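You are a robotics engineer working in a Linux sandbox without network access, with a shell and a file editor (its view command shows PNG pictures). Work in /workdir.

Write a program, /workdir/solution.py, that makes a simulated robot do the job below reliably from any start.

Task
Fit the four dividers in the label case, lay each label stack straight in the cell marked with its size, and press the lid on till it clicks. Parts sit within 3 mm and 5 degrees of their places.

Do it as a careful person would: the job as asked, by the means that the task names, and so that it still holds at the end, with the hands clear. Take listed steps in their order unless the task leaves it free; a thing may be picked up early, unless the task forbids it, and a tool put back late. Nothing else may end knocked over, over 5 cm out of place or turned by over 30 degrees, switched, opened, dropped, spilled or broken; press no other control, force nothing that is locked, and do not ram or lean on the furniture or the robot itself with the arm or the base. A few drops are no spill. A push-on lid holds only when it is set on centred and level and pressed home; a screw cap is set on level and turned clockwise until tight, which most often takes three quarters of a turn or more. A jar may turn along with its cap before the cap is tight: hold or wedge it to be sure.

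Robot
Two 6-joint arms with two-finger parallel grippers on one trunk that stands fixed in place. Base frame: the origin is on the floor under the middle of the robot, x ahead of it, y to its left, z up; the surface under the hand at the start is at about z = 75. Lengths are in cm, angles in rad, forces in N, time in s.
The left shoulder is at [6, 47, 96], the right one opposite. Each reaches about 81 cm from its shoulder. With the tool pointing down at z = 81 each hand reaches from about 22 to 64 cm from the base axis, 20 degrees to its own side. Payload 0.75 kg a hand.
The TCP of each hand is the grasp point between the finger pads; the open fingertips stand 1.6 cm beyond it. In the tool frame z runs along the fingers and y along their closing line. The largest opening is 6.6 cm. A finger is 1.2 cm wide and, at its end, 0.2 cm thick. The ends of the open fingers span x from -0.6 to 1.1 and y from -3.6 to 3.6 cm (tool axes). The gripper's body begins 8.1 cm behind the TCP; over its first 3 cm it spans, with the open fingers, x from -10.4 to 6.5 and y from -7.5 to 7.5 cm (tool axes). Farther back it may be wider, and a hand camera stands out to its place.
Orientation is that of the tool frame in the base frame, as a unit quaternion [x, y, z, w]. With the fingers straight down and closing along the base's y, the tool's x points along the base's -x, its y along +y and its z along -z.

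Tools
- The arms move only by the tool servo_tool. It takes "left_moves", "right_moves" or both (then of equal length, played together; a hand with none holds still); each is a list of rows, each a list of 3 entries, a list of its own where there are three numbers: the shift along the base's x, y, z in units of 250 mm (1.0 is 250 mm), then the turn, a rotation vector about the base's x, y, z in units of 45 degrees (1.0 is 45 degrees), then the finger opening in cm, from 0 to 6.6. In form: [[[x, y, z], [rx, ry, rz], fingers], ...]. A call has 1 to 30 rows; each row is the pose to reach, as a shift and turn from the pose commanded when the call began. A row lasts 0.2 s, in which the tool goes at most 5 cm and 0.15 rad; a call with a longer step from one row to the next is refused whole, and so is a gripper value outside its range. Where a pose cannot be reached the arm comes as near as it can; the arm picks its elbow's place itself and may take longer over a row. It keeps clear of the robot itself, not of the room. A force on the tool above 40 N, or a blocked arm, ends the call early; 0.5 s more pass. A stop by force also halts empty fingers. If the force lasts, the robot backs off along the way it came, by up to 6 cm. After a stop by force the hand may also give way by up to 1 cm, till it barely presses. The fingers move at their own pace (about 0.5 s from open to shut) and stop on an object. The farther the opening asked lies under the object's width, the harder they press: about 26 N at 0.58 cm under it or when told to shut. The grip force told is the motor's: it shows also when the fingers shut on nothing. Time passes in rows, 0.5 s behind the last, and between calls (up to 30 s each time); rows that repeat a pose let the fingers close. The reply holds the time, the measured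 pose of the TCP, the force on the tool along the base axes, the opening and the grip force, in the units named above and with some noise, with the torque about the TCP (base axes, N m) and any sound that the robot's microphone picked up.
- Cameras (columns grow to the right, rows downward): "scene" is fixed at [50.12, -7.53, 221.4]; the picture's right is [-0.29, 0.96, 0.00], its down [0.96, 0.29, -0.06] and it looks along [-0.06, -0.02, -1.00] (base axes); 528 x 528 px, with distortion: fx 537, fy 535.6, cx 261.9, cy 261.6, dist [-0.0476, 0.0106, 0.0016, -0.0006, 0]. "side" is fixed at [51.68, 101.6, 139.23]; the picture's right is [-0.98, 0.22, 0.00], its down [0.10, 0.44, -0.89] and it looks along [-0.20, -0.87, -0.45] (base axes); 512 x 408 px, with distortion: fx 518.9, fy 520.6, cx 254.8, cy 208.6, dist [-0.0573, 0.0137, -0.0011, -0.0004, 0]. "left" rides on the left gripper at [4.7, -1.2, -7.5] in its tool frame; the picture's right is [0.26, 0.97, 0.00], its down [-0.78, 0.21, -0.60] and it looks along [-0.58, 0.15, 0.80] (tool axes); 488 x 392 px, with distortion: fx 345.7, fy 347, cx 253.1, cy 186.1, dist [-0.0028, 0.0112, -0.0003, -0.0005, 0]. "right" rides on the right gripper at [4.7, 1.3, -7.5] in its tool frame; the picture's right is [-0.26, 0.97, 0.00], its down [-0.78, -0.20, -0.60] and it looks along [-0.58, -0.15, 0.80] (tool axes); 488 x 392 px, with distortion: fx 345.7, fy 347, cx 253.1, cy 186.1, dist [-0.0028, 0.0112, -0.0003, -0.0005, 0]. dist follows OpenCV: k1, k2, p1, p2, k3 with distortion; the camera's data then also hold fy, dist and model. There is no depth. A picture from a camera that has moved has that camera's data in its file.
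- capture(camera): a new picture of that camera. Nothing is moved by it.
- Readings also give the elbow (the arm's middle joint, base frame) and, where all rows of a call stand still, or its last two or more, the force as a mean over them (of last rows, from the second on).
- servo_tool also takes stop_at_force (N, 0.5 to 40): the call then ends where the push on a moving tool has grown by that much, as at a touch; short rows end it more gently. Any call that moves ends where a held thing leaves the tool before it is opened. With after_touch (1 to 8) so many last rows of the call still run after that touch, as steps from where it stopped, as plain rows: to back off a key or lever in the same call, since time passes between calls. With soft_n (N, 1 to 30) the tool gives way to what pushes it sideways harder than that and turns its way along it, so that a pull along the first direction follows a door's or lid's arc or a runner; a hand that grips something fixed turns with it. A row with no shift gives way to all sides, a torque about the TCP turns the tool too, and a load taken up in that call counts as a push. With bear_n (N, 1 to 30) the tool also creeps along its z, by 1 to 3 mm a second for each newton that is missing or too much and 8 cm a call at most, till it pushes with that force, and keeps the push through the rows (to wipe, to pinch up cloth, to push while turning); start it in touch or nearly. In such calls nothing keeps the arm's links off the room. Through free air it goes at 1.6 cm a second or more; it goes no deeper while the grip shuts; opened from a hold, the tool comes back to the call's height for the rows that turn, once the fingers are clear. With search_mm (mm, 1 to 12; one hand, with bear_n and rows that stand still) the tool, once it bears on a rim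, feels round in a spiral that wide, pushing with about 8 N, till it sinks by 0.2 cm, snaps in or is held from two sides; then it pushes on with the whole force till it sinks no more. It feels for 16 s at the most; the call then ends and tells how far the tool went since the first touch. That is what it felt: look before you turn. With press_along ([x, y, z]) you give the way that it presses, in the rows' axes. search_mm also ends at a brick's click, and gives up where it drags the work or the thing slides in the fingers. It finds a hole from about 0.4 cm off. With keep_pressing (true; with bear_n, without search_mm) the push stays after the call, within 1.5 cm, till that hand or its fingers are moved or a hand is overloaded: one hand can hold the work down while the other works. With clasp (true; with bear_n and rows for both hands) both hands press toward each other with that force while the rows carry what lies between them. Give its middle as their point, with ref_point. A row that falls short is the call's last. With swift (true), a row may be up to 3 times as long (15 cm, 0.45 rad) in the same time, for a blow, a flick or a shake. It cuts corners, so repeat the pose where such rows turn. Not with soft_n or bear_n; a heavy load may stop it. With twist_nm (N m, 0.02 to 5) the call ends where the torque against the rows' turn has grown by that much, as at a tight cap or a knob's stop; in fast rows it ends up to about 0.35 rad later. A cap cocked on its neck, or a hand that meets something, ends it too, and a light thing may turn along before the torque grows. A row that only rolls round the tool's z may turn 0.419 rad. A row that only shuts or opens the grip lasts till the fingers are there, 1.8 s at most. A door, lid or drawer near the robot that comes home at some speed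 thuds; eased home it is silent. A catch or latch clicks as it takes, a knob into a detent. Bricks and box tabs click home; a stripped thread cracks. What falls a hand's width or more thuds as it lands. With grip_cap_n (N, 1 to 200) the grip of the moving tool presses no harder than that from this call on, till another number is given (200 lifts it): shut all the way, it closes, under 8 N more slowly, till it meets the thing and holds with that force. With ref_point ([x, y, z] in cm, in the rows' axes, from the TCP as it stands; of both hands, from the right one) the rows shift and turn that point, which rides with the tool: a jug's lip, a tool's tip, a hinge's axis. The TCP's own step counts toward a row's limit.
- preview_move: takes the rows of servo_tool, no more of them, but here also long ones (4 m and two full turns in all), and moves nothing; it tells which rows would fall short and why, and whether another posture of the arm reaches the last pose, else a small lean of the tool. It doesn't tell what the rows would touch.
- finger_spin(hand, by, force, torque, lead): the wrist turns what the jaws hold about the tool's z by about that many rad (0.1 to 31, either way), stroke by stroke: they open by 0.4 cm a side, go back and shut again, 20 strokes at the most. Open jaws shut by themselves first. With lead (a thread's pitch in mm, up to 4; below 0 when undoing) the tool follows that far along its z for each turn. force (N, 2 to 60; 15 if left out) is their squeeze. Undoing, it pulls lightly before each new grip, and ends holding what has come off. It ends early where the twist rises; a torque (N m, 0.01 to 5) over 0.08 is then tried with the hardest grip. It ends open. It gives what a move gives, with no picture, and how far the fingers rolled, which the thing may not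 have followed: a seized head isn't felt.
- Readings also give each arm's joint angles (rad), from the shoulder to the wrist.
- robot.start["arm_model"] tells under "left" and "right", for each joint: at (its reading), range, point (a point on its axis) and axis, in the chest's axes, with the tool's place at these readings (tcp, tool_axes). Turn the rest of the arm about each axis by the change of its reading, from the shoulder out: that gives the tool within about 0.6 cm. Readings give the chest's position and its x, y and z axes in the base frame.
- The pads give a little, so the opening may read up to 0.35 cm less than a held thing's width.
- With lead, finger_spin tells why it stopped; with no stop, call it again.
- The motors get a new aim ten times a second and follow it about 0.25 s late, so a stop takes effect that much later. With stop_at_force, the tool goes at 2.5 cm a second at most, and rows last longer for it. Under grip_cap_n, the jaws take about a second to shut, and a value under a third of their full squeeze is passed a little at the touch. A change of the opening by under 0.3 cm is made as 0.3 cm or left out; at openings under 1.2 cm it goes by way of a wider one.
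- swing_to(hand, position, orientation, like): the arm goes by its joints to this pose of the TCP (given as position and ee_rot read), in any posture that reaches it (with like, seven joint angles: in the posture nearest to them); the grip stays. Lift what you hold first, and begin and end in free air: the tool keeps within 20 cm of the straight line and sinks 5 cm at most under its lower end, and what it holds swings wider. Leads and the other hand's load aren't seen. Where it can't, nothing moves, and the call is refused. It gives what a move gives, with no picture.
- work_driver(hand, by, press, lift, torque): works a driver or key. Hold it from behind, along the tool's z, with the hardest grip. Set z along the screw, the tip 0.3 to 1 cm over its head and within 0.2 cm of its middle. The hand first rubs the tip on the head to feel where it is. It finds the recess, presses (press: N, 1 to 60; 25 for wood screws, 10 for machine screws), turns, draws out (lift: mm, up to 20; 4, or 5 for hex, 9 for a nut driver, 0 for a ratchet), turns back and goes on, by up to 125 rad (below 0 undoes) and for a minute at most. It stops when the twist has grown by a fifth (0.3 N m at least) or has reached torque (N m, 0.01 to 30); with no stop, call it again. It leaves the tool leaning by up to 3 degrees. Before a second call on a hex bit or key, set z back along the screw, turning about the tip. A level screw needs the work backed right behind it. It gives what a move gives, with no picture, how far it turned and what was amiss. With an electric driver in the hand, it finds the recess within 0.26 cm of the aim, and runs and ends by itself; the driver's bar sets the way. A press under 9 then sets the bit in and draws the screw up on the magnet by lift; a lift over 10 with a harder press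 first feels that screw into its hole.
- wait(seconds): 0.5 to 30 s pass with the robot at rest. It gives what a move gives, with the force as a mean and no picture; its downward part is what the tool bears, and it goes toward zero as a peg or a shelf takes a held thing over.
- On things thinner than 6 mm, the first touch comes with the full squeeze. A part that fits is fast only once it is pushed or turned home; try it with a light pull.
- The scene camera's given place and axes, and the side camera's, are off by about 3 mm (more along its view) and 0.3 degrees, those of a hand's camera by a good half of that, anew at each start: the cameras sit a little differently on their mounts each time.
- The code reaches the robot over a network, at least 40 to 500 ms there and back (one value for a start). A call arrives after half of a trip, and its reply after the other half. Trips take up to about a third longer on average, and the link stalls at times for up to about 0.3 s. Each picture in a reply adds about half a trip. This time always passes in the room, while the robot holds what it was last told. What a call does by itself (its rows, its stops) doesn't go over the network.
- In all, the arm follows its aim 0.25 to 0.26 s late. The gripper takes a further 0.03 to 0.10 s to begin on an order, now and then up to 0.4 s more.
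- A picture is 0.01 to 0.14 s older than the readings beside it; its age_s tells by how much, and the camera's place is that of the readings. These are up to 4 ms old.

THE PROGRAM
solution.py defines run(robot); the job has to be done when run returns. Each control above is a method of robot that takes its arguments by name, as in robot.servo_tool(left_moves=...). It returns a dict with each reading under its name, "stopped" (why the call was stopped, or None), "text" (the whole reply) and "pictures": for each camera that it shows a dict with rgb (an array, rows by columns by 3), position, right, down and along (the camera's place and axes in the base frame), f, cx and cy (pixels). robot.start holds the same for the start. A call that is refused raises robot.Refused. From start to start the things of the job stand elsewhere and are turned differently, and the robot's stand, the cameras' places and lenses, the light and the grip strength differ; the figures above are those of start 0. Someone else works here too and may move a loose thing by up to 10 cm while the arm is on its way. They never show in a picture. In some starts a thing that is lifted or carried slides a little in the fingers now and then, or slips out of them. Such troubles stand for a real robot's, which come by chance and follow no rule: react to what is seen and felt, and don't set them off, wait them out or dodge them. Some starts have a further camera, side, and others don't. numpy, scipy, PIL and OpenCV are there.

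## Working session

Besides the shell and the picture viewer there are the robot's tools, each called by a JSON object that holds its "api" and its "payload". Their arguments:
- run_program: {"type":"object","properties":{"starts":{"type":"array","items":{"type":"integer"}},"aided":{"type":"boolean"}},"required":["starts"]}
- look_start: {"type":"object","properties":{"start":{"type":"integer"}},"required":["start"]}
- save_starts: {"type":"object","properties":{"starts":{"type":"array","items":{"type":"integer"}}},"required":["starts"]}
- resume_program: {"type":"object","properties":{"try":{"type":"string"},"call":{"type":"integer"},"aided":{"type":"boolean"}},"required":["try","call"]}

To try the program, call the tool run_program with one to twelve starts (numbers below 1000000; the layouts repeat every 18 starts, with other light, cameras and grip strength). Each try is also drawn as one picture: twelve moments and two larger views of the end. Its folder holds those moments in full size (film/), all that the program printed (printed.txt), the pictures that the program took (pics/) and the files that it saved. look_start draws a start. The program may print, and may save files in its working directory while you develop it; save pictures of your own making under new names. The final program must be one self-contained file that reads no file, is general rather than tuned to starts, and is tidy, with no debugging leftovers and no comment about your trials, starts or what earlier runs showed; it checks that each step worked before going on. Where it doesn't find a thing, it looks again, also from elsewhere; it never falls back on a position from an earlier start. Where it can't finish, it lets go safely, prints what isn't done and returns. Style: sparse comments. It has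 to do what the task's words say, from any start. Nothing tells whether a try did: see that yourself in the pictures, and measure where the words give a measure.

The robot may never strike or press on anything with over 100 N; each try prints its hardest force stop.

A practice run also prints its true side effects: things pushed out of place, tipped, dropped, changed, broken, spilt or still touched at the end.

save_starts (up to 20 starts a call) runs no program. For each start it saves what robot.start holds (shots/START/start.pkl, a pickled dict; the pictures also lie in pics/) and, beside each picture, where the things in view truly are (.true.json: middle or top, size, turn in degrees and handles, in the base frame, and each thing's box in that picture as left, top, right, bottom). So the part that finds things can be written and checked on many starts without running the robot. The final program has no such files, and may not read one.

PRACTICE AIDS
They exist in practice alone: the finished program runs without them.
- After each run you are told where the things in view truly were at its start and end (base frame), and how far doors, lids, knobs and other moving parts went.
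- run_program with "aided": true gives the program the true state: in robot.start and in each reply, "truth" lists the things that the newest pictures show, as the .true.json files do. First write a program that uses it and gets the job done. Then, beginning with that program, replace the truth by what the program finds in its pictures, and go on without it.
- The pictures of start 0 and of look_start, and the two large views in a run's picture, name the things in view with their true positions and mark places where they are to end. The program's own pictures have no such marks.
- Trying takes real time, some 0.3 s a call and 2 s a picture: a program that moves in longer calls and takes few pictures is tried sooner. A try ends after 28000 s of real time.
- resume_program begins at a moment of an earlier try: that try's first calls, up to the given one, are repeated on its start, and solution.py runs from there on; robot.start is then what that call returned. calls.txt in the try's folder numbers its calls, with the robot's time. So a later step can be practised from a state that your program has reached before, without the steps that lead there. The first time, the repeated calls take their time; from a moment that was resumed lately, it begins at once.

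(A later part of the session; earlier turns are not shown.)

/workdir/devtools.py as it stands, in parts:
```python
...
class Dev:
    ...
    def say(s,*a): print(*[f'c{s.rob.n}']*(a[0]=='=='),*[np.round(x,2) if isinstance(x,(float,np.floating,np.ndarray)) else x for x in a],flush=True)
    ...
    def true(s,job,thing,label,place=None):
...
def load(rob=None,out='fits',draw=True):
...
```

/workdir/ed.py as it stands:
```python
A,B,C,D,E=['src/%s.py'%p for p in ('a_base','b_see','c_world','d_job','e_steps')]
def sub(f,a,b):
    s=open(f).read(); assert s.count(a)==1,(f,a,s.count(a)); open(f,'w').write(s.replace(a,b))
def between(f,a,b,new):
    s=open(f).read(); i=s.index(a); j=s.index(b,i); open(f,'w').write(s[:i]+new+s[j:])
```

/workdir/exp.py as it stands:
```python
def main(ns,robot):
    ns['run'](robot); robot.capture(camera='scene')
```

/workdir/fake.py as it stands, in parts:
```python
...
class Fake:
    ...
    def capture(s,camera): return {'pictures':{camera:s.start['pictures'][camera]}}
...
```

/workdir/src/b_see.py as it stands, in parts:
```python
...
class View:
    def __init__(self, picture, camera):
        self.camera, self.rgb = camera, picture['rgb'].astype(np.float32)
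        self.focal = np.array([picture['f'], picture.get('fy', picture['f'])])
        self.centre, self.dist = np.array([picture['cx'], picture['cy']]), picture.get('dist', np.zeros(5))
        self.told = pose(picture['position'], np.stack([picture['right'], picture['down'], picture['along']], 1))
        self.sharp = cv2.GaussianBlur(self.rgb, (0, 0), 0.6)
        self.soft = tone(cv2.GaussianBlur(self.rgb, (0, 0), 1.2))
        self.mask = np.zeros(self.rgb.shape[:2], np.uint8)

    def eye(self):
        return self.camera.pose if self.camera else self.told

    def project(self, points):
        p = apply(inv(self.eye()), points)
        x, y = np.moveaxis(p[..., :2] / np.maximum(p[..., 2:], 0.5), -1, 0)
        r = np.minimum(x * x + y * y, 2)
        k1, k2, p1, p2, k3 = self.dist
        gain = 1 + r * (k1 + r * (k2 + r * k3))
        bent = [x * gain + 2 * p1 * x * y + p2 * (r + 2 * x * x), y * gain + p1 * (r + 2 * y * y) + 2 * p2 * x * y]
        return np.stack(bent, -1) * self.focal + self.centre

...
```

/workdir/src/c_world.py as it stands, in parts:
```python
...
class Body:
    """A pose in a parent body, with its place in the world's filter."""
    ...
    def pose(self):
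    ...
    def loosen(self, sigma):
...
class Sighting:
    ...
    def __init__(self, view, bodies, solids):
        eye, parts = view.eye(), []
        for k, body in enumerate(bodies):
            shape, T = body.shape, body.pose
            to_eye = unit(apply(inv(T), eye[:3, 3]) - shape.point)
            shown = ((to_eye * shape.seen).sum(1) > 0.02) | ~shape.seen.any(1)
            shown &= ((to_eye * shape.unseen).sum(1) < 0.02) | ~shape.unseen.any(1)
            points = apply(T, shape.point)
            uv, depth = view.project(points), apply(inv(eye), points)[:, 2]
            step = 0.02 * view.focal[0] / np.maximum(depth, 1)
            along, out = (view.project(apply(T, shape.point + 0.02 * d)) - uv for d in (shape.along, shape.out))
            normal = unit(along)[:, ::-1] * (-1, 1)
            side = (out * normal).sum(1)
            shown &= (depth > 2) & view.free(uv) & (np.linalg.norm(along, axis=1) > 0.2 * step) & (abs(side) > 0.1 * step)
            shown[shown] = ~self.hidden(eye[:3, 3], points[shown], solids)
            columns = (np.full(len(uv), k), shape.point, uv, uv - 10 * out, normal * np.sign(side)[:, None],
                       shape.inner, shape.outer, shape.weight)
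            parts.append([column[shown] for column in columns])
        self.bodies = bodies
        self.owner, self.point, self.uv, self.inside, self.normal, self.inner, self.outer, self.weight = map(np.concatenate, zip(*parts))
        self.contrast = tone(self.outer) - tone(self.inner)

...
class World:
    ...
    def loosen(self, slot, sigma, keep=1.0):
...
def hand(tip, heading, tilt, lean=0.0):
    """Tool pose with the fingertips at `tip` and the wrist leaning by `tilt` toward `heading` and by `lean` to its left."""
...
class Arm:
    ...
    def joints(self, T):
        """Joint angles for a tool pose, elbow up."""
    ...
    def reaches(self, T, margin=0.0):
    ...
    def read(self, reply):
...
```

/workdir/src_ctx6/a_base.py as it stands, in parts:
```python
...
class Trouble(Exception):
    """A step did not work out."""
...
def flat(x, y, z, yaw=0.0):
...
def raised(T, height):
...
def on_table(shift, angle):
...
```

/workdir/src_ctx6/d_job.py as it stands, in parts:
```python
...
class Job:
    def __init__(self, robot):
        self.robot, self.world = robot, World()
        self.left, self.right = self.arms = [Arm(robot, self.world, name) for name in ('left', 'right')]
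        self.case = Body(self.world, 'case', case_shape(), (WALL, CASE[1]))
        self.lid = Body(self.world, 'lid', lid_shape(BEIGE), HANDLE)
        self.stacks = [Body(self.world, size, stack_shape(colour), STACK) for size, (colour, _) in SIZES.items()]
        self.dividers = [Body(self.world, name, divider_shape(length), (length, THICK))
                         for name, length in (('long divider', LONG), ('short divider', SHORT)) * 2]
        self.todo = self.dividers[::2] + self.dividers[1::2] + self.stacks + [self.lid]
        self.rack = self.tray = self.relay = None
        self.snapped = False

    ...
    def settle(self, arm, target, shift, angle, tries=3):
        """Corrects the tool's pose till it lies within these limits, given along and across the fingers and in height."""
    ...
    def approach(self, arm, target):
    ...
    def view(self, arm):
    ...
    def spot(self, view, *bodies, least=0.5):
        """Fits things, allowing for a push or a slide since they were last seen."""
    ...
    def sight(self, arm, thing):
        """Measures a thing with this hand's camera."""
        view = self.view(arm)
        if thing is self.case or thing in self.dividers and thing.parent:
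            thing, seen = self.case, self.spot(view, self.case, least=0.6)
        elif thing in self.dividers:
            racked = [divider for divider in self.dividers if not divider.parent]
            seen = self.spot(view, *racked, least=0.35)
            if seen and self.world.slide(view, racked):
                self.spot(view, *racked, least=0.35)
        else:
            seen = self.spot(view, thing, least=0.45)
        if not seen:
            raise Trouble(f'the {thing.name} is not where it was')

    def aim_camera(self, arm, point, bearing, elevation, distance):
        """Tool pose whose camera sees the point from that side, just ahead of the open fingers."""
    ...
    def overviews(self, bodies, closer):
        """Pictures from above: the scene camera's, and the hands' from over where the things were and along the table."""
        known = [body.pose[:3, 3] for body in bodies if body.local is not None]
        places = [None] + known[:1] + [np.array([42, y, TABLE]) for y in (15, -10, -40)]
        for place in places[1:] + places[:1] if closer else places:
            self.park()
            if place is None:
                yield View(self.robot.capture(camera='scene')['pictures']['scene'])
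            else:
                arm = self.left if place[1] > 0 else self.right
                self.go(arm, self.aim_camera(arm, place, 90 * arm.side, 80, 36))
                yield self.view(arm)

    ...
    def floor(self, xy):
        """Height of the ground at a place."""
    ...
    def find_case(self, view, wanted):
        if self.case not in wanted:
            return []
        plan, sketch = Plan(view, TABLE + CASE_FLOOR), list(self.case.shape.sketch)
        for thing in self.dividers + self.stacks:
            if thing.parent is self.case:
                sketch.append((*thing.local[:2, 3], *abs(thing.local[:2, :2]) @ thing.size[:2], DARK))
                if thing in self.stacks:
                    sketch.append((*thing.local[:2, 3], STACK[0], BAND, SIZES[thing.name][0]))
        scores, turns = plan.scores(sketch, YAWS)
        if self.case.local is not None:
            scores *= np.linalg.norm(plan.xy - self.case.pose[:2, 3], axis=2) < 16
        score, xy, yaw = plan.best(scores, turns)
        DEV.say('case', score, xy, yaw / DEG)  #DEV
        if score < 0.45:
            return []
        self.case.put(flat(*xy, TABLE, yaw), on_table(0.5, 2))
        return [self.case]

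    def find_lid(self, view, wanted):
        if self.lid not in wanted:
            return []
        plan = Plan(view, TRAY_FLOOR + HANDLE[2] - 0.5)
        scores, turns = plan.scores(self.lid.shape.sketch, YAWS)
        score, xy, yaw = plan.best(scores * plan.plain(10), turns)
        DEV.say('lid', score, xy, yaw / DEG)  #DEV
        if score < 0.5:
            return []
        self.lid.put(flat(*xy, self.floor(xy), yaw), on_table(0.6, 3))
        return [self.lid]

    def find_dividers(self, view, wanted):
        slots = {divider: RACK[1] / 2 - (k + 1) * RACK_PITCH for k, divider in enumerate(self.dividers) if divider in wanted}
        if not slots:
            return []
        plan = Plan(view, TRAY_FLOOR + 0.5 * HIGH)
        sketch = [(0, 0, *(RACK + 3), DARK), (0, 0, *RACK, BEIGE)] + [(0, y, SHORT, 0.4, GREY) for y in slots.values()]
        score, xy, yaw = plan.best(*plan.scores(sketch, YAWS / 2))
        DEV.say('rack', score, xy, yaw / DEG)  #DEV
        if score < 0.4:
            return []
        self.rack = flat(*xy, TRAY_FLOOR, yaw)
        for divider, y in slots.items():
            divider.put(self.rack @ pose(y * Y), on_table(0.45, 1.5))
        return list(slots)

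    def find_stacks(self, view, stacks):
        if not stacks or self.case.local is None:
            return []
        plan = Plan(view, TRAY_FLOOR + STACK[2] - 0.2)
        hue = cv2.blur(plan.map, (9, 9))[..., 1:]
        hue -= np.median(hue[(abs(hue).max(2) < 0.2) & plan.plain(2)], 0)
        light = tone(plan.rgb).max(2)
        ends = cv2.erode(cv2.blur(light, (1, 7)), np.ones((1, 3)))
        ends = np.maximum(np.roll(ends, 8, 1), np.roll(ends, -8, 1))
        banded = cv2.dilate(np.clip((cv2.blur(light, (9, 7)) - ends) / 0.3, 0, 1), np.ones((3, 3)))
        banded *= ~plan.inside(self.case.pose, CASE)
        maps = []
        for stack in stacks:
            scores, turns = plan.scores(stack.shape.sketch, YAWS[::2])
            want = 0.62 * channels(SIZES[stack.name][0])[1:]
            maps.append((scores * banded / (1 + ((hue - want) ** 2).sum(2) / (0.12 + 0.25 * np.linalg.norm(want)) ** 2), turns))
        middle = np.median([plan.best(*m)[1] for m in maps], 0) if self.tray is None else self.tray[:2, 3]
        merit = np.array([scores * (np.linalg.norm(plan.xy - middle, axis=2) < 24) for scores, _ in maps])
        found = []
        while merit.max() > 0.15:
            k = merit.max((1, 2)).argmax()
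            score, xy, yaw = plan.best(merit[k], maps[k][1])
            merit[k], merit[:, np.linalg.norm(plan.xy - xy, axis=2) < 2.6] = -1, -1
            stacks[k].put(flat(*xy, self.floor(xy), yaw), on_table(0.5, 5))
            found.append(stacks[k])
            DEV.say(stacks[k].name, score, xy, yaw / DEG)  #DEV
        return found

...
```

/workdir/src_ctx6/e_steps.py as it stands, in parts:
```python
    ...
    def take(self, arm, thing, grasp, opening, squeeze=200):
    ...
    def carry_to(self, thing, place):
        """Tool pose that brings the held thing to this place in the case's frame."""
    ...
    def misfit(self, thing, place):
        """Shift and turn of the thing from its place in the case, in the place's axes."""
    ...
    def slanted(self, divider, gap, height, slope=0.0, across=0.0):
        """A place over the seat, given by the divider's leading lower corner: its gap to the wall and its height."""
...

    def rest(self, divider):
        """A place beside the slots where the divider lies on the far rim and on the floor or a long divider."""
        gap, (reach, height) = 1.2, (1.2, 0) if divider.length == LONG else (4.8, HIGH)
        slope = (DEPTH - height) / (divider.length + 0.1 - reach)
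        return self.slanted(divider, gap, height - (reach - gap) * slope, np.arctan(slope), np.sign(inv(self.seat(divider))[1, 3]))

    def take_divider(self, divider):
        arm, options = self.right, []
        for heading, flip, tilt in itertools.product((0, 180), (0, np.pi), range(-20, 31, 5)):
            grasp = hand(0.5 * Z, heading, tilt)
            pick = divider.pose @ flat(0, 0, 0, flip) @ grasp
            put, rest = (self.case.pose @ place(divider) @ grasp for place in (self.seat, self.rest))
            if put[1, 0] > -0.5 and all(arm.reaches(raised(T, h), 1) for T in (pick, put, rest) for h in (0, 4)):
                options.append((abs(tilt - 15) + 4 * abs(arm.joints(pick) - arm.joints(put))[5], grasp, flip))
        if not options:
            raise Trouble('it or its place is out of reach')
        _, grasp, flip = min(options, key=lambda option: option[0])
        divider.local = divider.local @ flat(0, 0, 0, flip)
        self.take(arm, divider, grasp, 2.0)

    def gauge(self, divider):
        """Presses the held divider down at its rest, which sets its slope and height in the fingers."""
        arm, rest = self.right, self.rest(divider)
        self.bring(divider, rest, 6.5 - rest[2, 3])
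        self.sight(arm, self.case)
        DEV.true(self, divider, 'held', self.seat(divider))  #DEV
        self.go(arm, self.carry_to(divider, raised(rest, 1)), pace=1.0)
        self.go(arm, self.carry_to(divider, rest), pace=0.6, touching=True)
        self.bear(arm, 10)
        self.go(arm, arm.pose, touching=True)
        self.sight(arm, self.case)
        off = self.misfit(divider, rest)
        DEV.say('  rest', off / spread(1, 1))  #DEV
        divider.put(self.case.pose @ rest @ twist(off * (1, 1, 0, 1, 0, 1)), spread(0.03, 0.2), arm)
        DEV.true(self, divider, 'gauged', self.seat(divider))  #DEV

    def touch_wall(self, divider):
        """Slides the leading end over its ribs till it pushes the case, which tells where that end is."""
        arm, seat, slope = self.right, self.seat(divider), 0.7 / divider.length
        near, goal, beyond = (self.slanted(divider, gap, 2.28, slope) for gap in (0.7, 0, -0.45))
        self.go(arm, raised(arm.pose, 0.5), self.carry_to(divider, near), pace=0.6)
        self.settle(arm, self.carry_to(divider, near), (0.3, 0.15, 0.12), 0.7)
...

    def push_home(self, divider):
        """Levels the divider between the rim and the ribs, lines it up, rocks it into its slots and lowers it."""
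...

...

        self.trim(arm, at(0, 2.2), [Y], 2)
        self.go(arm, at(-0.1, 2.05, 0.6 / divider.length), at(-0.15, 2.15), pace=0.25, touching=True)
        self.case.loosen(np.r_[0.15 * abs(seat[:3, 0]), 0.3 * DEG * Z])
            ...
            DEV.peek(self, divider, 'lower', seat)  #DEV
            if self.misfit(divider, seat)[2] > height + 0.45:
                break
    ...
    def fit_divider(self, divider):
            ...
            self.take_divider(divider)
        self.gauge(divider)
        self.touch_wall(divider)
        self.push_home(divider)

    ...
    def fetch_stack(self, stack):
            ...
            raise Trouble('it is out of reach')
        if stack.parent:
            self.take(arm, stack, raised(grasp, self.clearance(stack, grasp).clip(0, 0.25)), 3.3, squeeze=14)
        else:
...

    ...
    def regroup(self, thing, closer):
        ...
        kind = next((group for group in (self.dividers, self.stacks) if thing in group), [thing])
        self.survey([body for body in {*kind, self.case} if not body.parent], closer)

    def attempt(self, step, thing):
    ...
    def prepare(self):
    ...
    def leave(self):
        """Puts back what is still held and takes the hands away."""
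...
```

```bash
cd /workdir && python - <<'E'
from ed import *
sub(B,'''        self.told = pose(picture['position'], np.stack([picture['right'], picture['down'], picture['along']], 1))
''','')
sub(B,'''    def eye(self):
        return self.camera.pose if self.camera else self.told

''','')
s=open(B).read().replace('self.eye()','self.camera.pose'); open(B,'w').write(s)
sub(C,'view.eye(), []','view.camera.pose, []')
sub(D,'''        self.case = Body(''','''        scene = robot.start['pictures']['scene']
        mount = pose(scene['position'], np.c_[scene['right'], scene['down'], scene['along']])
        self.scene = Body(self.world, 'camera', parent=self.world.table, local=mount)
        self.case = Body(''')
sub(D,"['pictures']['scene'])\n            else","['pictures']['scene'], self.scene)\n            else")
between(D,'        view = self.view(arm)\n        if thing is self.case or','        if not seen:','''        bodies = [divider for divider in self.dividers if divider.loose] if thing in self.dividers else [thing]
        least = 0.6 if thing is self.case else 0.35 if thing in self.dividers else 0.45
''')
sub(D,'        if not seen:\n            raise Trouble(f','        if not self.spot(self.view(arm), *bodies, least=least):\n            raise Trouble(f')
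sub(D,'TABLE, yaw), on_table(0.5, 2))','TABLE, yaw), on_table(0.3, 2))')
sub(D,'self.floor(xy), yaw), on_table(0.6, 3))','self.floor(xy), yaw), on_table(0.45, 3))')
sub(D,'on_table(0.45, 1.5))','on_table(0.4, 1.5))')
sub(D,'on_table(0.5, 5))','on_table(0.4, 5))')
sub(E,'        if stack.parent:\n','        if stack.parent is self.case:\n')
sub(E,'if not body.parent], closer','if body.loose], closer')

# dividers
between(E,'    def rest(self','    def gauge','''    def rest(self, divider):
        """Where the divider lies on the far rim and on the floor or a long divider, beside its slots."""
        gap, (reach, height) = 1.6, (1.6, 0) if divider.length == LONG else (4.8, HIGH)
        slope = (DEPTH - height) / (divider.length + 0.1 - reach)
        return gap, height - (reach - gap) * slope, np.arctan(slope), np.sign(inv(self.seat(divider))[1, 3])

    def take_divider(self, divider):
        arm, options = self.right, []
        arm.opening = 6.6
        self.approach(arm, self.aim_camera(arm, divider.pose[:3, 3], -90, 55, 24))
        self.sight(arm, divider)
        DEV.true(self, divider, 'side')  #DEV
        for heading, flip, tilt in itertools.product((0, 180), (0, np.pi), range(-20, 31, 5)):
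            grasp = hand(0.5 * Z - np.cos(heading * DEG) * tilt / 30 * X, heading, tilt)
            pick = divider.pose @ flat(0, 0, 0, flip) @ grasp
            put, rest = (self.case.pose @ place @ grasp for place in (self.seat(divider), self.slanted(divider, *self.rest(divider))))
            if put[1, 0] > -0.5 and all(arm.reaches(raised(T, h), 1) for T in (pick, put, rest) for h in (0, 4)):
                options.append((abs(tilt - 15) + 4 * abs(arm.joints(pick) - arm.joints(put))[5], grasp, flip))
        if not options:
            raise Trouble('it or its place is out of reach')
        _, grasp, flip = min(options, key=lambda option: option[0])
        divider.local = divider.local @ flat(0, 0, 0, flip)
        self.take(arm, divider, grasp, 2.0)

''')
sub(E,'arm, rest = self.right, self.rest(divider)','arm, rest = self.right, self.slanted(divider, *self.rest(divider))')
between(E,'    def touch_wall','    def push_home','''    def touch_wall(self, divider, height, slope, across=0.0, leeway=0.22, pushes=3):
        """Slides the leading end along till it pushes the case, which tells where that end is; gives the correction."""
        arm, seat, held = self.right, self.seat(divider), divider.local
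        lead = min(HIGH, DEPTH - height) * np.sin(slope)
        near, goal, beyond = (self.slanted(divider, lead + gap, height, slope, across) for gap in (0.7, 0, -0.45))
        self.go(arm, raised(arm.pose, 0.4), self.carry_to(divider, near), pace=0.6)
        self.settle(arm, self.carry_to(divider, near), (0.3, 0.15, leeway / 2), 0.7)
        for _ in range(3):
            for _ in range(pushes):
                before = self.case.pose @ seat
                self.go(arm, self.carry_to(divider, beyond), pace=0.4, touching=True)
                if abs(self.misfit(divider, goal)[2]) > leeway:
                    break
                self.case.loosen(np.r_[0.3 * abs(seat[:3, 0]), 0.5 * DEG * Z])
                self.sight(arm, self.case)
                DEV.true(self, divider, 'pushed', seat)  #DEV
                divider.local = divider.local @ pose(-self.misfit(divider, goal)[0] * X)
                DEV.say('  case went', (inv(before) @ self.case.pose @ seat)[0, 3], (inv(held) @ divider.local)[0, 3])  #DEV
                if (inv(before) @ self.case.pose @ seat)[0, 3] < -0.15:
                    return (inv(held) @ divider.local)[0, 3]
            else:
                break
            DEV.true(self, divider, 'missed', seat)  #DEV
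            self.go(arm, raised(self.carry_to(divider, near), max(0, self.misfit(divider, goal)[2])), pace=0.6)
            self.settle(arm, self.carry_to(divider, near), (0.3, 0.15, leeway / 2), 0.7)
            self.sight(arm, self.case)
        divider.local = held
        raise Trouble('it does not meet the wall')

''')
sub(E,'at(-0.1, 2.05, 0.6 / divider.length), at(-0.15, 2.15)','at(-0.2, 2.05, 0.6 / divider.length), at(-0.25, 2.15)')
sub(E,'> height + 0.45:','> max(height, 0.15) + 0.45:')
sub(E,'''        self.gauge(divider)
        self.touch_wall(divider)
''','''        _, height, slope, across = self.rest(divider)
        for _ in range(2):
            self.gauge(divider)
            if abs(self.touch_wall(divider, height + 0.35, slope, across, leeway=0.4, pushes=5)) < 0.45:
                break
        self.touch_wall(divider, 2.34, 0.7 / divider.length, pushes=2)
''')
E
cat exp1.py; cat > exp_div.py <<'E'
def main(ns,robot):
    job=ns['Job'](robot)
    try:
        job.prepare(); job.todo=job.todo[:4]+job.todo[4:]
        for d in list(job.todo[:4]):
            job.attempt(job.fit_divider,d); job.todo.remove(d)
    except ns['Trouble'] as t: print('gave up',t)
    job.leave(); robot.capture(camera='scene')
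E
cp exp_div.py exp.py; python -c "
import devtools; ns=devtools.load(None,'/tmp/fits')"
```

```text
def main(ns,robot):
    globals().update(ns)
    j=Job(robot); L,R=j.arms
    j.survey([j.case,j.lid]+j.stacks+j.dividers)
    j.calibrate()
    for a in j.arms: DEV.say(a.name,a.offset/DEG,a.camera.local[:3,3])
    rack=np.mean([d.pose[:3,3] for d in j.dividers],0)
    j.move({L:j.over(L,j.watch_pose(125)),R:j.over(R,R.within_reach(hand(rack+(-3,0,8),0,10)))})
    j.spot(j.view(L),[j.case]); j.spot(j.view(R),j.dividers)
    j.move({L:[j.watch_pose(90)],R:[R.within_reach(hand(rack+(0,0,9),-90,15))]})
    j.spot(j.view(L),[j.case]); j.spot(j.view(R),j.dividers)
    c=j.lid.pose[:3,3]
    for d,h,t in (((0,0,14),-90,33),((0,7,10),-90,0),((-7,0,10),0,5),((0,0,5),-90,30)):
        j.go(R,R.within_reach(hand(c+d,h,t))); j.spot(j.view(R),[j.lid])
    for a in j.arms: DEV.say(a.name,a.offset/DEG,a.camera.local[:3,3])
    for b in [j.case,j.lid]+j.dividers+j.stacks: DEV.say(b.name,b.pose[:3,3],yaw_of(b.pose)/DEG)
    T=hand(c+(0,0,8),-90,20)
    for d in ((0,0,0),(0,0,-2),(.2,0,-2),(.2,.2,-2),(.2,.2,-1.8),(0,0,-3)):
        DEV.say('settle',d); j.settle(R,pose(d)@T,.04,.2,3)
```

{"api": "run_program", "payload": {"starts": [131,176,196,199,219,242], "aided": true}}

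```text
start 131: the program ran to its end; ended at 374 s after 278 calls; force stops 0; side effects: none; picture: runs/018_start131/film.png
truly, at the start (base frame, cm): label case middle [50.5, -6.0, 76.5], turned -90.0 degrees; long divider middle [51.2, -20.6, 76.4], turned -1.0 degrees; short divider middle [51.2, -24.1, 76.4], turned -1.0 degrees; long divider middle [51.1, -27.6, 76.4], turned -1.0 degrees; short divider middle [51.1, -31.1, 76.4], turned -1.0 degrees; label stack middle [50.3, 10.4, 76.5], turned -88.0 degrees; label stack middle [44.8, 27.0, 76.5], turned -95.0 degrees; label stack middle [56.7, 18.6, 76.5], turned -94.0 degrees; label stack middle [44.2, 10.8, 76.5], turned -98.0 degrees; label stack middle [57.0, 26.7, 76.5], turned -85.0 degrees; label stack middle [56.4, 10.3, 76.5], turned -96.0 degrees; label stack middle [50.9, 26.8, 76.5], turned -85.0 degrees; label stack middle [44.5, 18.7, 76.5], turned -87.0 degrees; label stack middle [50.6, 18.7, 76.5], turned -92.0 degrees; case lid middle [50.9, -44.7, 77.0], turned -91.0 degrees; label stack tray middle [50.6, 18.7, 75.6], turned -92.0 degrees
truly, at the end (base frame, cm): label case middle [41.4, -6.8, 76.5], turned -92.0 degrees; long divider middle [43.9, -6.9, 76.4], turned -92.0 degrees; short divider middle [41.5, -3.7, 76.4], turned -2.0 degrees; long divider middle [38.8, -6.7, 76.4], turned -92.0 degrees; short divider middle [41.2, -9.8, 76.4], turned -2.0 degrees; label stack middle [50.3, 10.4, 76.5], turned -88.0 degrees; label stack middle [44.8, 27.0, 76.5], turned -95.0 degrees; label stack middle [56.7, 18.6, 76.5], turned -94.0 degrees; label stack middle [44.2, 10.8, 76.5], turned -98.0 degrees; label stack middle [57.0, 26.7, 76.5], turned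 -85.0 degrees; label stack middle [56.4, 10.3, 76.5], turned -96.0 degrees; label stack middle [50.9, 26.8, 76.5], turned -85.0 degrees; label stack middle [44.5, 18.7, 76.5], turned -87.0 degrees; label stack middle [50.6, 18.7, 76.5], turned -92.0 degrees; case lid middle [50.9, -44.6, 77.0], turned -91.0 degrees

start 176: the program ran to its end; ended at 280 s after 212 calls; force stops 0; side effects: none; picture: runs/018_start176/film.png
truly, at the start (base frame, cm): label case middle [52.0, -10.1, 76.5], turned -88.0 degrees; long divider middle [47.4, -27.3, 76.4], turned 5.0 degrees; short divider middle [47.7, -30.8, 76.4], turned 5.0 degrees; long divider middle [48.0, -34.3, 76.4], turned 5.0 degrees; short divider middle [48.3, -37.8, 76.4], turned 5.0 degrees; label stack middle [47.9, 6.3, 76.5], turned -89.0 degrees; label stack middle [42.9, 23.0, 76.5], turned -97.0 degrees; label stack middle [54.6, 14.3, 76.5], turned -95.0 degrees; label stack middle [41.8, 6.9, 76.5], turned -100.0 degrees; label stack middle [55.1, 22.4, 76.5], turned -87.0 degrees; label stack middle [54.0, 6.0, 76.5], turned -97.0 degrees; label stack middle [49.0, 22.6, 76.5], turned -87.0 degrees; label stack middle [42.4, 14.8, 76.5], turned -89.0 degrees; label stack middle [48.5, 14.6, 76.5], turned -94.0 degrees; case lid middle [49.5, -51.3, 77.0], turned -85.0 degrees; label stack tray middle [48.5, 14.5, 75.6], turned -94.0 degrees
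truly, at the end (base frame, cm): label case middle [47.4, -10.0, 76.5], turned -91.0 degrees; long divider middle [50.0, -10.0, 76.4], turned -91.0 degrees; short divider middle [47.5, -6.9, 76.4], turned -1.0 degrees; long divider middle [44.9, -10.0, 76.4], turned -91.0 degrees; short divider middle [47.4, -13.0, 76.4], turned -1.0 degrees; label stack middle [47.9, 6.3, 76.5], turned -89.0 degrees; label stack middle [42.9, 23.0, 76.5], turned -97.0 degrees; label stack middle [54.6, 14.3, 76.5], turned -95.0 degrees; label stack middle [41.8, 6.9, 76.5], turned -100.0 degrees; label stack middle [55.1, 22.4, 76.5], turned -87.0 degrees; label stack middle [54.0, 6.0, 76.5], turned -97.0 degrees; label stack middle [49.0, 22.6, 76.5], turned -87.0 degrees; label stack middle [42.4, 14.8, 76.5], turned -89.0 degrees; label stack middle [48.5, 14.6, 76.5], turned -94.0 degrees; case lid middle [49.5, -51.3, 77.0], turned -85.0 degrees; label stack tray middle [48.5, 14.5, 75.6], turned -94.0 degrees

start 196: the program ran to its end; ended at 320 s after 196 calls; force stops 0; side effects: none; picture: runs/018_start196/film.png
truly, at the start (base frame, cm): label case middle [53.3, -11.3, 76.5], turned -91.0 degrees; long divider middle [52.7, -26.2, 76.4], turned 0.0 degrees; short divider middle [52.7, -29.7, 76.4], turned 0.0 degrees; long divider middle [52.7, -33.2, 76.4], turned 0.0 degrees; short divider middle [52.7, -36.7, 76.4], turned 0.0 degrees; label stack middle [55.1, 6.1, 76.5], turned -90.0 degrees; label stack middle [50.4, 22.9, 76.5], turned -98.0 degrees; label stack middle [61.9, 14.0, 76.5], turned -96.0 degrees; label stack middle [49.0, 6.8, 76.5], turned -101.0 degrees; label stack middle [62.5, 22.0, 76.5], turned -88.0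 degrees; label stack middle [61.2, 5.6, 76.5], turned -98.0 degrees; label stack middle [56.4, 22.4, 76.5], turned -88.0 degrees; label stack middle [49.7, 14.6, 76.5], turned -90.0 degrees; label stack middle [55.8, 14.3, 76.5], turned -95.0 degrees; case lid middle [52.7, -50.3, 77.0], turned -90.0 degrees; label stack tray middle [55.8, 14.3, 75.6], turned -95.0 degrees
truly, at the end (base frame, cm): label case middle [48.8, -11.2, 76.5], turned -94.0 degrees; long divider middle [51.4, -11.4, 76.4], turned -94.0 degrees; short divider middle [49.1, -8.1, 76.4], turned -4.0 degrees; long divider middle [46.3, -11.0, 76.4], turned -94.0 degrees; short divider middle [48.6, -14.2, 76.4], turned -4.0 degrees; label stack middle [55.1, 6.1, 76.5], turned -90.0 degrees; label stack middle [50.4, 22.9, 76.5], turned -98.0 degrees; label stack middle [61.9, 14.0, 76.5], turned -96.0 degrees; label stack middle [49.0, 6.8, 76.5], turned -101.0 degrees; label stack middle [62.5, 22.0, 76.5], turned -88.0 degrees; label stack middle [61.2, 5.6, 76.5], turned -98.0 degrees; label stack middle [56.4, 22.4, 76.5], turned -88.0 degrees; label stack middle [49.7, 14.6, 76.5], turned -90.0 degrees; label stack middle [55.8, 14.3, 76.5], turned -95.0 degrees; case lid middle [52.7, -50.4, 77.0], turned -90.0 degrees

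start 199: the program ran to its end; ended at 302 s after 189 calls; force stops 0; side effects: none; picture: runs/018_start199/film.png
truly, at the start (base frame, cm): label case middle [42.0, -5.1, 76.5], turned -89.0 degrees; long divider middle [40.5, -21.4, 76.4], turned -1.0 degrees; short divider middle [40.4, -24.9, 76.4], turned -1.0 degrees; long divider middle [40.4, -28.4, 76.4], turned -1.0 degrees; short divider middle [40.3, -31.9, 76.4], turned -1.0 degrees; label stack middle [37.9, 11.5, 76.5], turned -83.0 degrees; label stack middle [31.1, 27.5, 76.5], turned -90.0 degrees; label stack middle [43.6, 20.2, 76.5], turned -89.0 degrees; label stack middle [31.8, 11.4, 76.5], turned -94.0 degrees; label stack middle [43.3, 28.3, 76.5], turned -80.0 degrees; label stack middle [44.0, 11.9, 76.5], turned -91.0 degrees; label stack middle [37.2, 27.8, 76.5], turned -81.0 degrees; label stack middle [31.5, 19.3, 76.5], turned -82.0 degrees; label stack middle [37.5, 19.8, 76.5], turned -87.0 degrees; case lid middle [40.2, -45.5, 77.0], turned -91.0 degrees; label stack tray middle [37.6, 19.7, 75.6], turned -87.0 degrees
truly, at the end (base frame, cm): label case middle [40.3, -4.9, 76.5], turned -90.0 degrees; long divider middle [42.9, -4.9, 76.4], turned -90.0 degrees; short divider middle [40.3, -1.8, 76.4], turned 0.0 degrees; long divider middle [37.8, -4.9, 76.4], turned -90.0 degrees; short divider middle [40.3, -7.9, 76.4], turned 0.0 degrees; label stack middle [37.9, 11.5, 76.5], turned -83.0 degrees; label stack middle [31.1, 27.5, 76.5], turned -90.0 degrees; label stack middle [43.6, 20.2, 76.5], turned -89.0 degrees; label stack middle [31.8, 11.4, 76.5], turned -94.0 degrees; label stack middle [43.3, 28.3, 76.5], turned -80.0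 degrees; label stack middle [44.0, 11.9, 76.5], turned -91.0 degrees; label stack middle [37.2, 27.8, 76.5], turned -81.0 degrees; label stack middle [31.5, 19.3, 76.5], turned -82.0 degrees; label stack middle [37.5, 19.8, 76.5], turned -87.0 degrees; case lid middle [40.2, -45.4, 77.0], turned -91.0 degrees; label stack tray middle [37.6, 19.7, 75.6], turned -87.0 degrees

start 219: the program ran to its end; ended at 304 s after 187 calls; force stops 0; side effects: none; picture: runs/018_start219/film.png
truly, at the start (base frame, cm): label case middle [43.6, -15.8, 76.5], turned -96.0 degrees; long divider middle [43.8, -32.0, 76.4], turned 0.0 degrees; short divider middle [43.8, -35.5, 76.4], turned 0.0 degrees; long divider middle [43.8, -39.0, 76.4], turned 0.0 degrees; short divider middle [43.8, -42.5, 76.4], turned 0.0 degrees; label stack middle [42.9, 1.3, 76.5], turned -83.0 degrees; label stack middle [36.0, 17.3, 76.5], turned -90.0 degrees; label stack middle [48.6, 10.0, 76.5], turned -89.0 degrees; label stack middle [36.8, 1.2, 76.5], turned -94.0 degrees; label stack middle [48.2, 18.1, 76.5], turned -80.0 degrees; label stack middle [49.0, 1.7, 76.5], turned -91.0 degrees; label stack middle [42.1, 17.6, 76.5], turned -81.0 degrees; label stack middle [36.4, 9.1, 76.5], turned -82.0 degrees; label stack middle [42.5, 9.6, 76.5], turned -87.0 degrees; case lid middle [43.8, -56.1, 77.0], turned -90.0 degrees; label stack tray middle [42.5, 9.5, 75.6], turned -87.0 degrees
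truly, at the end (base frame, cm): label case middle [42.6, -15.8, 76.5], turned -100.0 degrees; long divider middle [45.1, -16.2, 76.4], turned -100.0 degrees; short divider middle [43.1, -12.8, 76.4], turned -10.0 degrees; long divider middle [40.1, -15.3, 76.4], turned -100.0 degrees; short divider middle [42.1, -18.7, 76.4], turned -10.0 degrees; label stack middle [42.9, 1.3, 76.5], turned -83.0 degrees; label stack middle [36.0, 17.3, 76.5], turned -90.0 degrees; label stack middle [48.6, 10.0, 76.5], turned -89.0 degrees; label stack middle [36.8, 1.2, 76.5], turned -94.0 degrees; label stack middle [48.2, 18.1, 76.5], turned -80.0 degrees; label stack middle [49.0, 1.7, 76.5], turned -91.0 degrees; label stack middle [42.1, 17.6, 76.5], turned -81.0 degrees; label stack middle [36.4, 9.1, 76.5], turned -82.0 degrees; label stack middle [42.5, 9.6, 76.5], turned -87.0 degrees; case lid middle [43.8, -56.1, 77.0], turned -90.0 degrees; label stack tray middle [42.5, 9.5, 75.6], turned -87.0 degrees

start 242: the program ran to its end; ended at 257 s after 185 calls; force stops 0; side effects: none; picture: runs/018_start242/film.png
truly, at the start (base frame, cm): label case middle [42.8, -6.0, 76.5], turned -88.0 degrees; long divider middle [39.5, -21.7, 76.4], turned -3.0 degrees; short divider middle [39.4, -25.2, 76.4], turned -3.0 degrees; long divider middle [39.2, -28.7, 76.4], turned -3.0 degrees; short divider middle [39.0, -32.2, 76.4], turned -3.0 degrees; label stack middle [38.6, 10.7, 76.5], turned -88.0 degrees; label stack middle [33.2, 27.3, 76.5], turned -96.0 degrees; label stack middle [45.1, 18.8, 76.5], turned -94.0 degrees; label stack middle [32.5, 11.2, 76.5], turned -99.0 degrees; label stack middle [45.4, 26.9, 76.5], turned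 -86.0 degrees; label stack middle [44.7, 10.5, 76.5], turned -96.0 degrees; label stack middle [39.3, 27.1, 76.5], turned -86.0 degrees; label stack middle [32.9, 19.1, 76.5], turned -88.0 degrees; label stack middle [39.0, 19.0, 76.5], turned -93.0 degrees; case lid middle [38.4, -45.8, 77.0], turned -93.0 degrees; label stack tray middle [39.0, 18.9, 75.6], turned -93.0 degrees
truly, at the end (base frame, cm): label case middle [41.5, -5.7, 76.5], turned -90.0 degrees; long divider middle [44.1, -5.7, 76.4], turned -90.0 degrees; short divider middle [41.6, -2.6, 76.4], turned 0.0 degrees; long divider middle [39.0, -5.7, 76.4], turned -90.0 degrees; short divider middle [41.6, -8.7, 76.4], turned 0.0 degrees; label stack middle [38.6, 10.7, 76.5], turned -88.0 degrees; label stack middle [33.2, 27.3, 76.5], turned -96.0 degrees; label stack middle [45.1, 18.8, 76.5], turned -94.0 degrees; label stack middle [32.5, 11.2, 76.5], turned -99.0 degrees; label stack middle [45.4, 26.9, 76.5], turned -86.0 degrees; label stack middle [44.7, 10.5, 76.5], turned -96.0 degrees; label stack middle [39.3, 27.1, 76.5], turned -86.0 degrees; label stack middle [32.9, 19.1, 76.5], turned -88.0 degrees; label stack middle [39.0, 19.0, 76.5], turned -93.0 degrees; case lid middle [38.4, -45.8, 77.0], turned -93.0 degrees; label stack tray middle [39.0, 18.9, 75.6], turned -93.0 degrees
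```

```bash
cd /workdir && python summ.py 018; for s in 131 176 196 199 219 242; do echo "# $s"; grep -h "^c[0-9]* ==\|case went\|  rest\|FAIL\|  down" runs/018_start$s/log.txt | awk '/==/{printf "\n%s %s %s: ",$3,$4,$5;next} /case went/{printf "went %s d %s | ",$3,$4;next} /rest/{printf "R ";next} /FAIL/{printf "FAIL(%s %s) ",$3,$(NF-7);next} /down/{sub(/ +down/,"down"); print}' | grep -v '^$'; done
```

```text
## runs/018_start131 ['t374', 'c277'] fits 68 FAIL 3
    c8 == long divider 0 draw 5.5
    c107 == short divider 0 missed
    c107 == short divider 0 | short divider: it sticks above its place
    c192 == short divider 0 | short divider: it does not meet the wall
    c220 == short divider 1 missed
    
## runs/018_start176 ['t280', 'c211'] fits 47 FAIL 2
    c8 == long divider 0 draw 3.0
    c70 == long divider 0 missed
    
## runs/018_start196 ['t319', 'c195'] fits 44 FAIL 0
    c8 == long divider 0 draw 3.0
    
## runs/018_start199 ['t301', 'c188'] fits 44 FAIL 1
    c140 == short divider 0 missed
    
## runs/018_start219 ['t303', 'c186'] fits 41 FAIL 0
    
## runs/018_start242 ['t257', 'c184'] fits 42 FAIL 0
    
# 131
case 0 : FAIL(finge 0.51) 
long divider 0: R went -0.57 d -0.31 | went -0.39 d 0.01 | down [-0.16  0.11 -0.05  0.03  0.04  0.12] [ 1.2  0.3 13.6]
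long divider 0: R went -0.3 d 0.02 | went -0.36 d -0.0 | down [-0.09  0.12  0.01  0.34  0.36 -0.34] [-2.1 -3.3  4.4]
short divider 0: R went -0.13 d 0.06 | went -0.2 d 0.06 | went -0.25 d 0.01 | down [ 0.05 -0.02  1.86  0.35 -0.37  0.06] [-3.5 -3.6  1.8]
short divider 1: R went -0.25 d -0.01 | went -0.22 d -0.0 | down [-0.02 -0.13  0.01 -0.05 -0.19 -0.18] [ 0.1 -0.3 12.7]
short divider 0: FAIL(short 0.32) FAIL(short 0.25) R went -0.04 d 0.27 | went -0.01 d 0.58 | went 0.03 d 0.9 | went -0.05 d 1.12 | went -0.1 d 1.13 | 
short divider 1: R went -0.02 d 0.38 | went -0.01 d 0.74 | went 0.01 d 1.13 | went -0.29 d 1.12 | R went -0.24 d 0.0 | went -0.32 d 0.0 | down [-0.03  0.01 -0.02 -0.03 -0.17 -0.03] [ 0.7 -0.6 15.7]
# 176
case 0 : FAIL(finge 0.51) 
long divider 0: R went -0.29 d -0.02 | went -0.17 d 0.03 | down [ 0.03 -0.1  -0.   -0.42 -0.41  0.26] [1.5 1.9 3.8]
long divider 0: R went -0.24 d 0.02 | went -0.36 d -0.0 | down [ 0.03  0.01 -0.01  0.01  0.15 -0.04] [-0.4  0.1  8.2]
short divider 0: R went -0.13 d 0.0 | went -0.18 d 0.0 | went -0.21 d 0.0 | down [ 0.07  0.02 -0.02 -0.07 -0.39  0.59] [ 2.1  3.4 12.6]
short divider 0: FAIL(short 0.33) R went -0.32 d -0.07 | went -0.4 d 0.0 | down [ 0.05 -0.   -0.04  0.22 -0.33 -0.22] [-2.9 -2.   6.7]
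# 196
case 0 : 
long divider 0: R went -0.32 d -0.04 | went -0.33 d 0.02 | down [ 0.08 -0.21 -0.01 -0.66 -0.42 -0.14] [1.5 0.8 6.8]
long divider 0: R went -0.33 d 0.03 | went -0.39 d -0.0 | down [ 0.02 -0.07 -0.02  0.05  0.32  0.14] [-1.  -1.   6.6]
short divider 0: R went -0.21 d 0.0 | went -0.2 d 0.0 | down [-0.02  0.03  0.01  0.3  -0.22  0.09] [ 1.5  2.8 12.5]
short divider 0: R went -0.36 d -0.0 | went -0.34 d -0.0 | down [ 0.04  0.05  0.    0.06 -0.28  0.18] [0.8 1.3 9.1]
# 199
case 0 : FAIL(finge 0.53) 
long divider 0: R went -0.28 d 0.01 | went -0.27 d 0.04 | down [-0.02 -0.11 -0.03 -0.04 -0.31  0.03] [-0.6  0.1  7.1]
long divider 0: R went -0.45 d -0.04 | went -0.33 d -0.02 | down [ 0.   -0.   -0.02  0.27  0.39  0.01] [-2.2 -1.9  9.9]
short divider 0: R went -0.11 d 0.08 | went -0.06 d 0.08 | went -0.2 d 0.08 | went -0.39 d 0.0 | down [-0.02  0.08 -0.01  0.05 -0.23 -0.06] [-3.6 -5.6  8.3]
short divider 0: R went -0.2 d -0.03 | went -0.19 d 0.0 | down [ 0.03  0.   -0.02  0.19 -0.07 -0.05] [ 0.8  1.4 13.3]
# 219
case 0 : 
long divider 0: R went -0.17 d 0.04 | went -0.33 d 0.02 | down [ 0.04 -0.15 -0.01 -0.45 -0.13 -0.  ] [-1.2 -2.2  8.4]
long divider 0: R went -0.19 d 0.07 | went -0.23 d 0.01 | down [-0.07 -0.02 -0.04  0.28  0.44 -0.29] [1.3 1.9 7.8]
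short divider 0: R went -0.16 d -0.03 | went -0.2 d 0.0 | down [-0.04  0.02 -0.04  0.16  0.07 -0.01] [-2.9 -1.6  7.8]
short divider 0: R went -0.27 d 0.01 | went -0.32 d 0.0 | down [ 0.02  0.05 -0.05  0.34  0.08 -0.02] [-2.1 -1.6 10.4]
# 242
case 0 : 
long divider 0: R went -0.29 d -0.03 | went -0.25 d 0.02 | down [ 0.04 -0.16 -0.02  0.03 -0.22  0.08] [-4.6 -4.7  7.6]
long divider 0: R went -0.2 d 0.03 | went -0.28 d -0.01 | down [-0.13  0.02 -0.    0.23  0.25  0.09] [-1.5 -2.7  6.3]
short divider 0: R went -0.13 d 0.11 | went -0.19 d 0.11 | went -0.33 d 0.0 | down [ 0.07  0.26  0.02  0.76 -0.17  0.07] [1.7 2.8 5.9]
short divider 0: R went -0.32 d -0.01 | went -0.26 d 0.0 | down [ 0.02  0.02 -0.01  0.12 -0.37 -0.08] [-1.7 -0.8  7.6]
```

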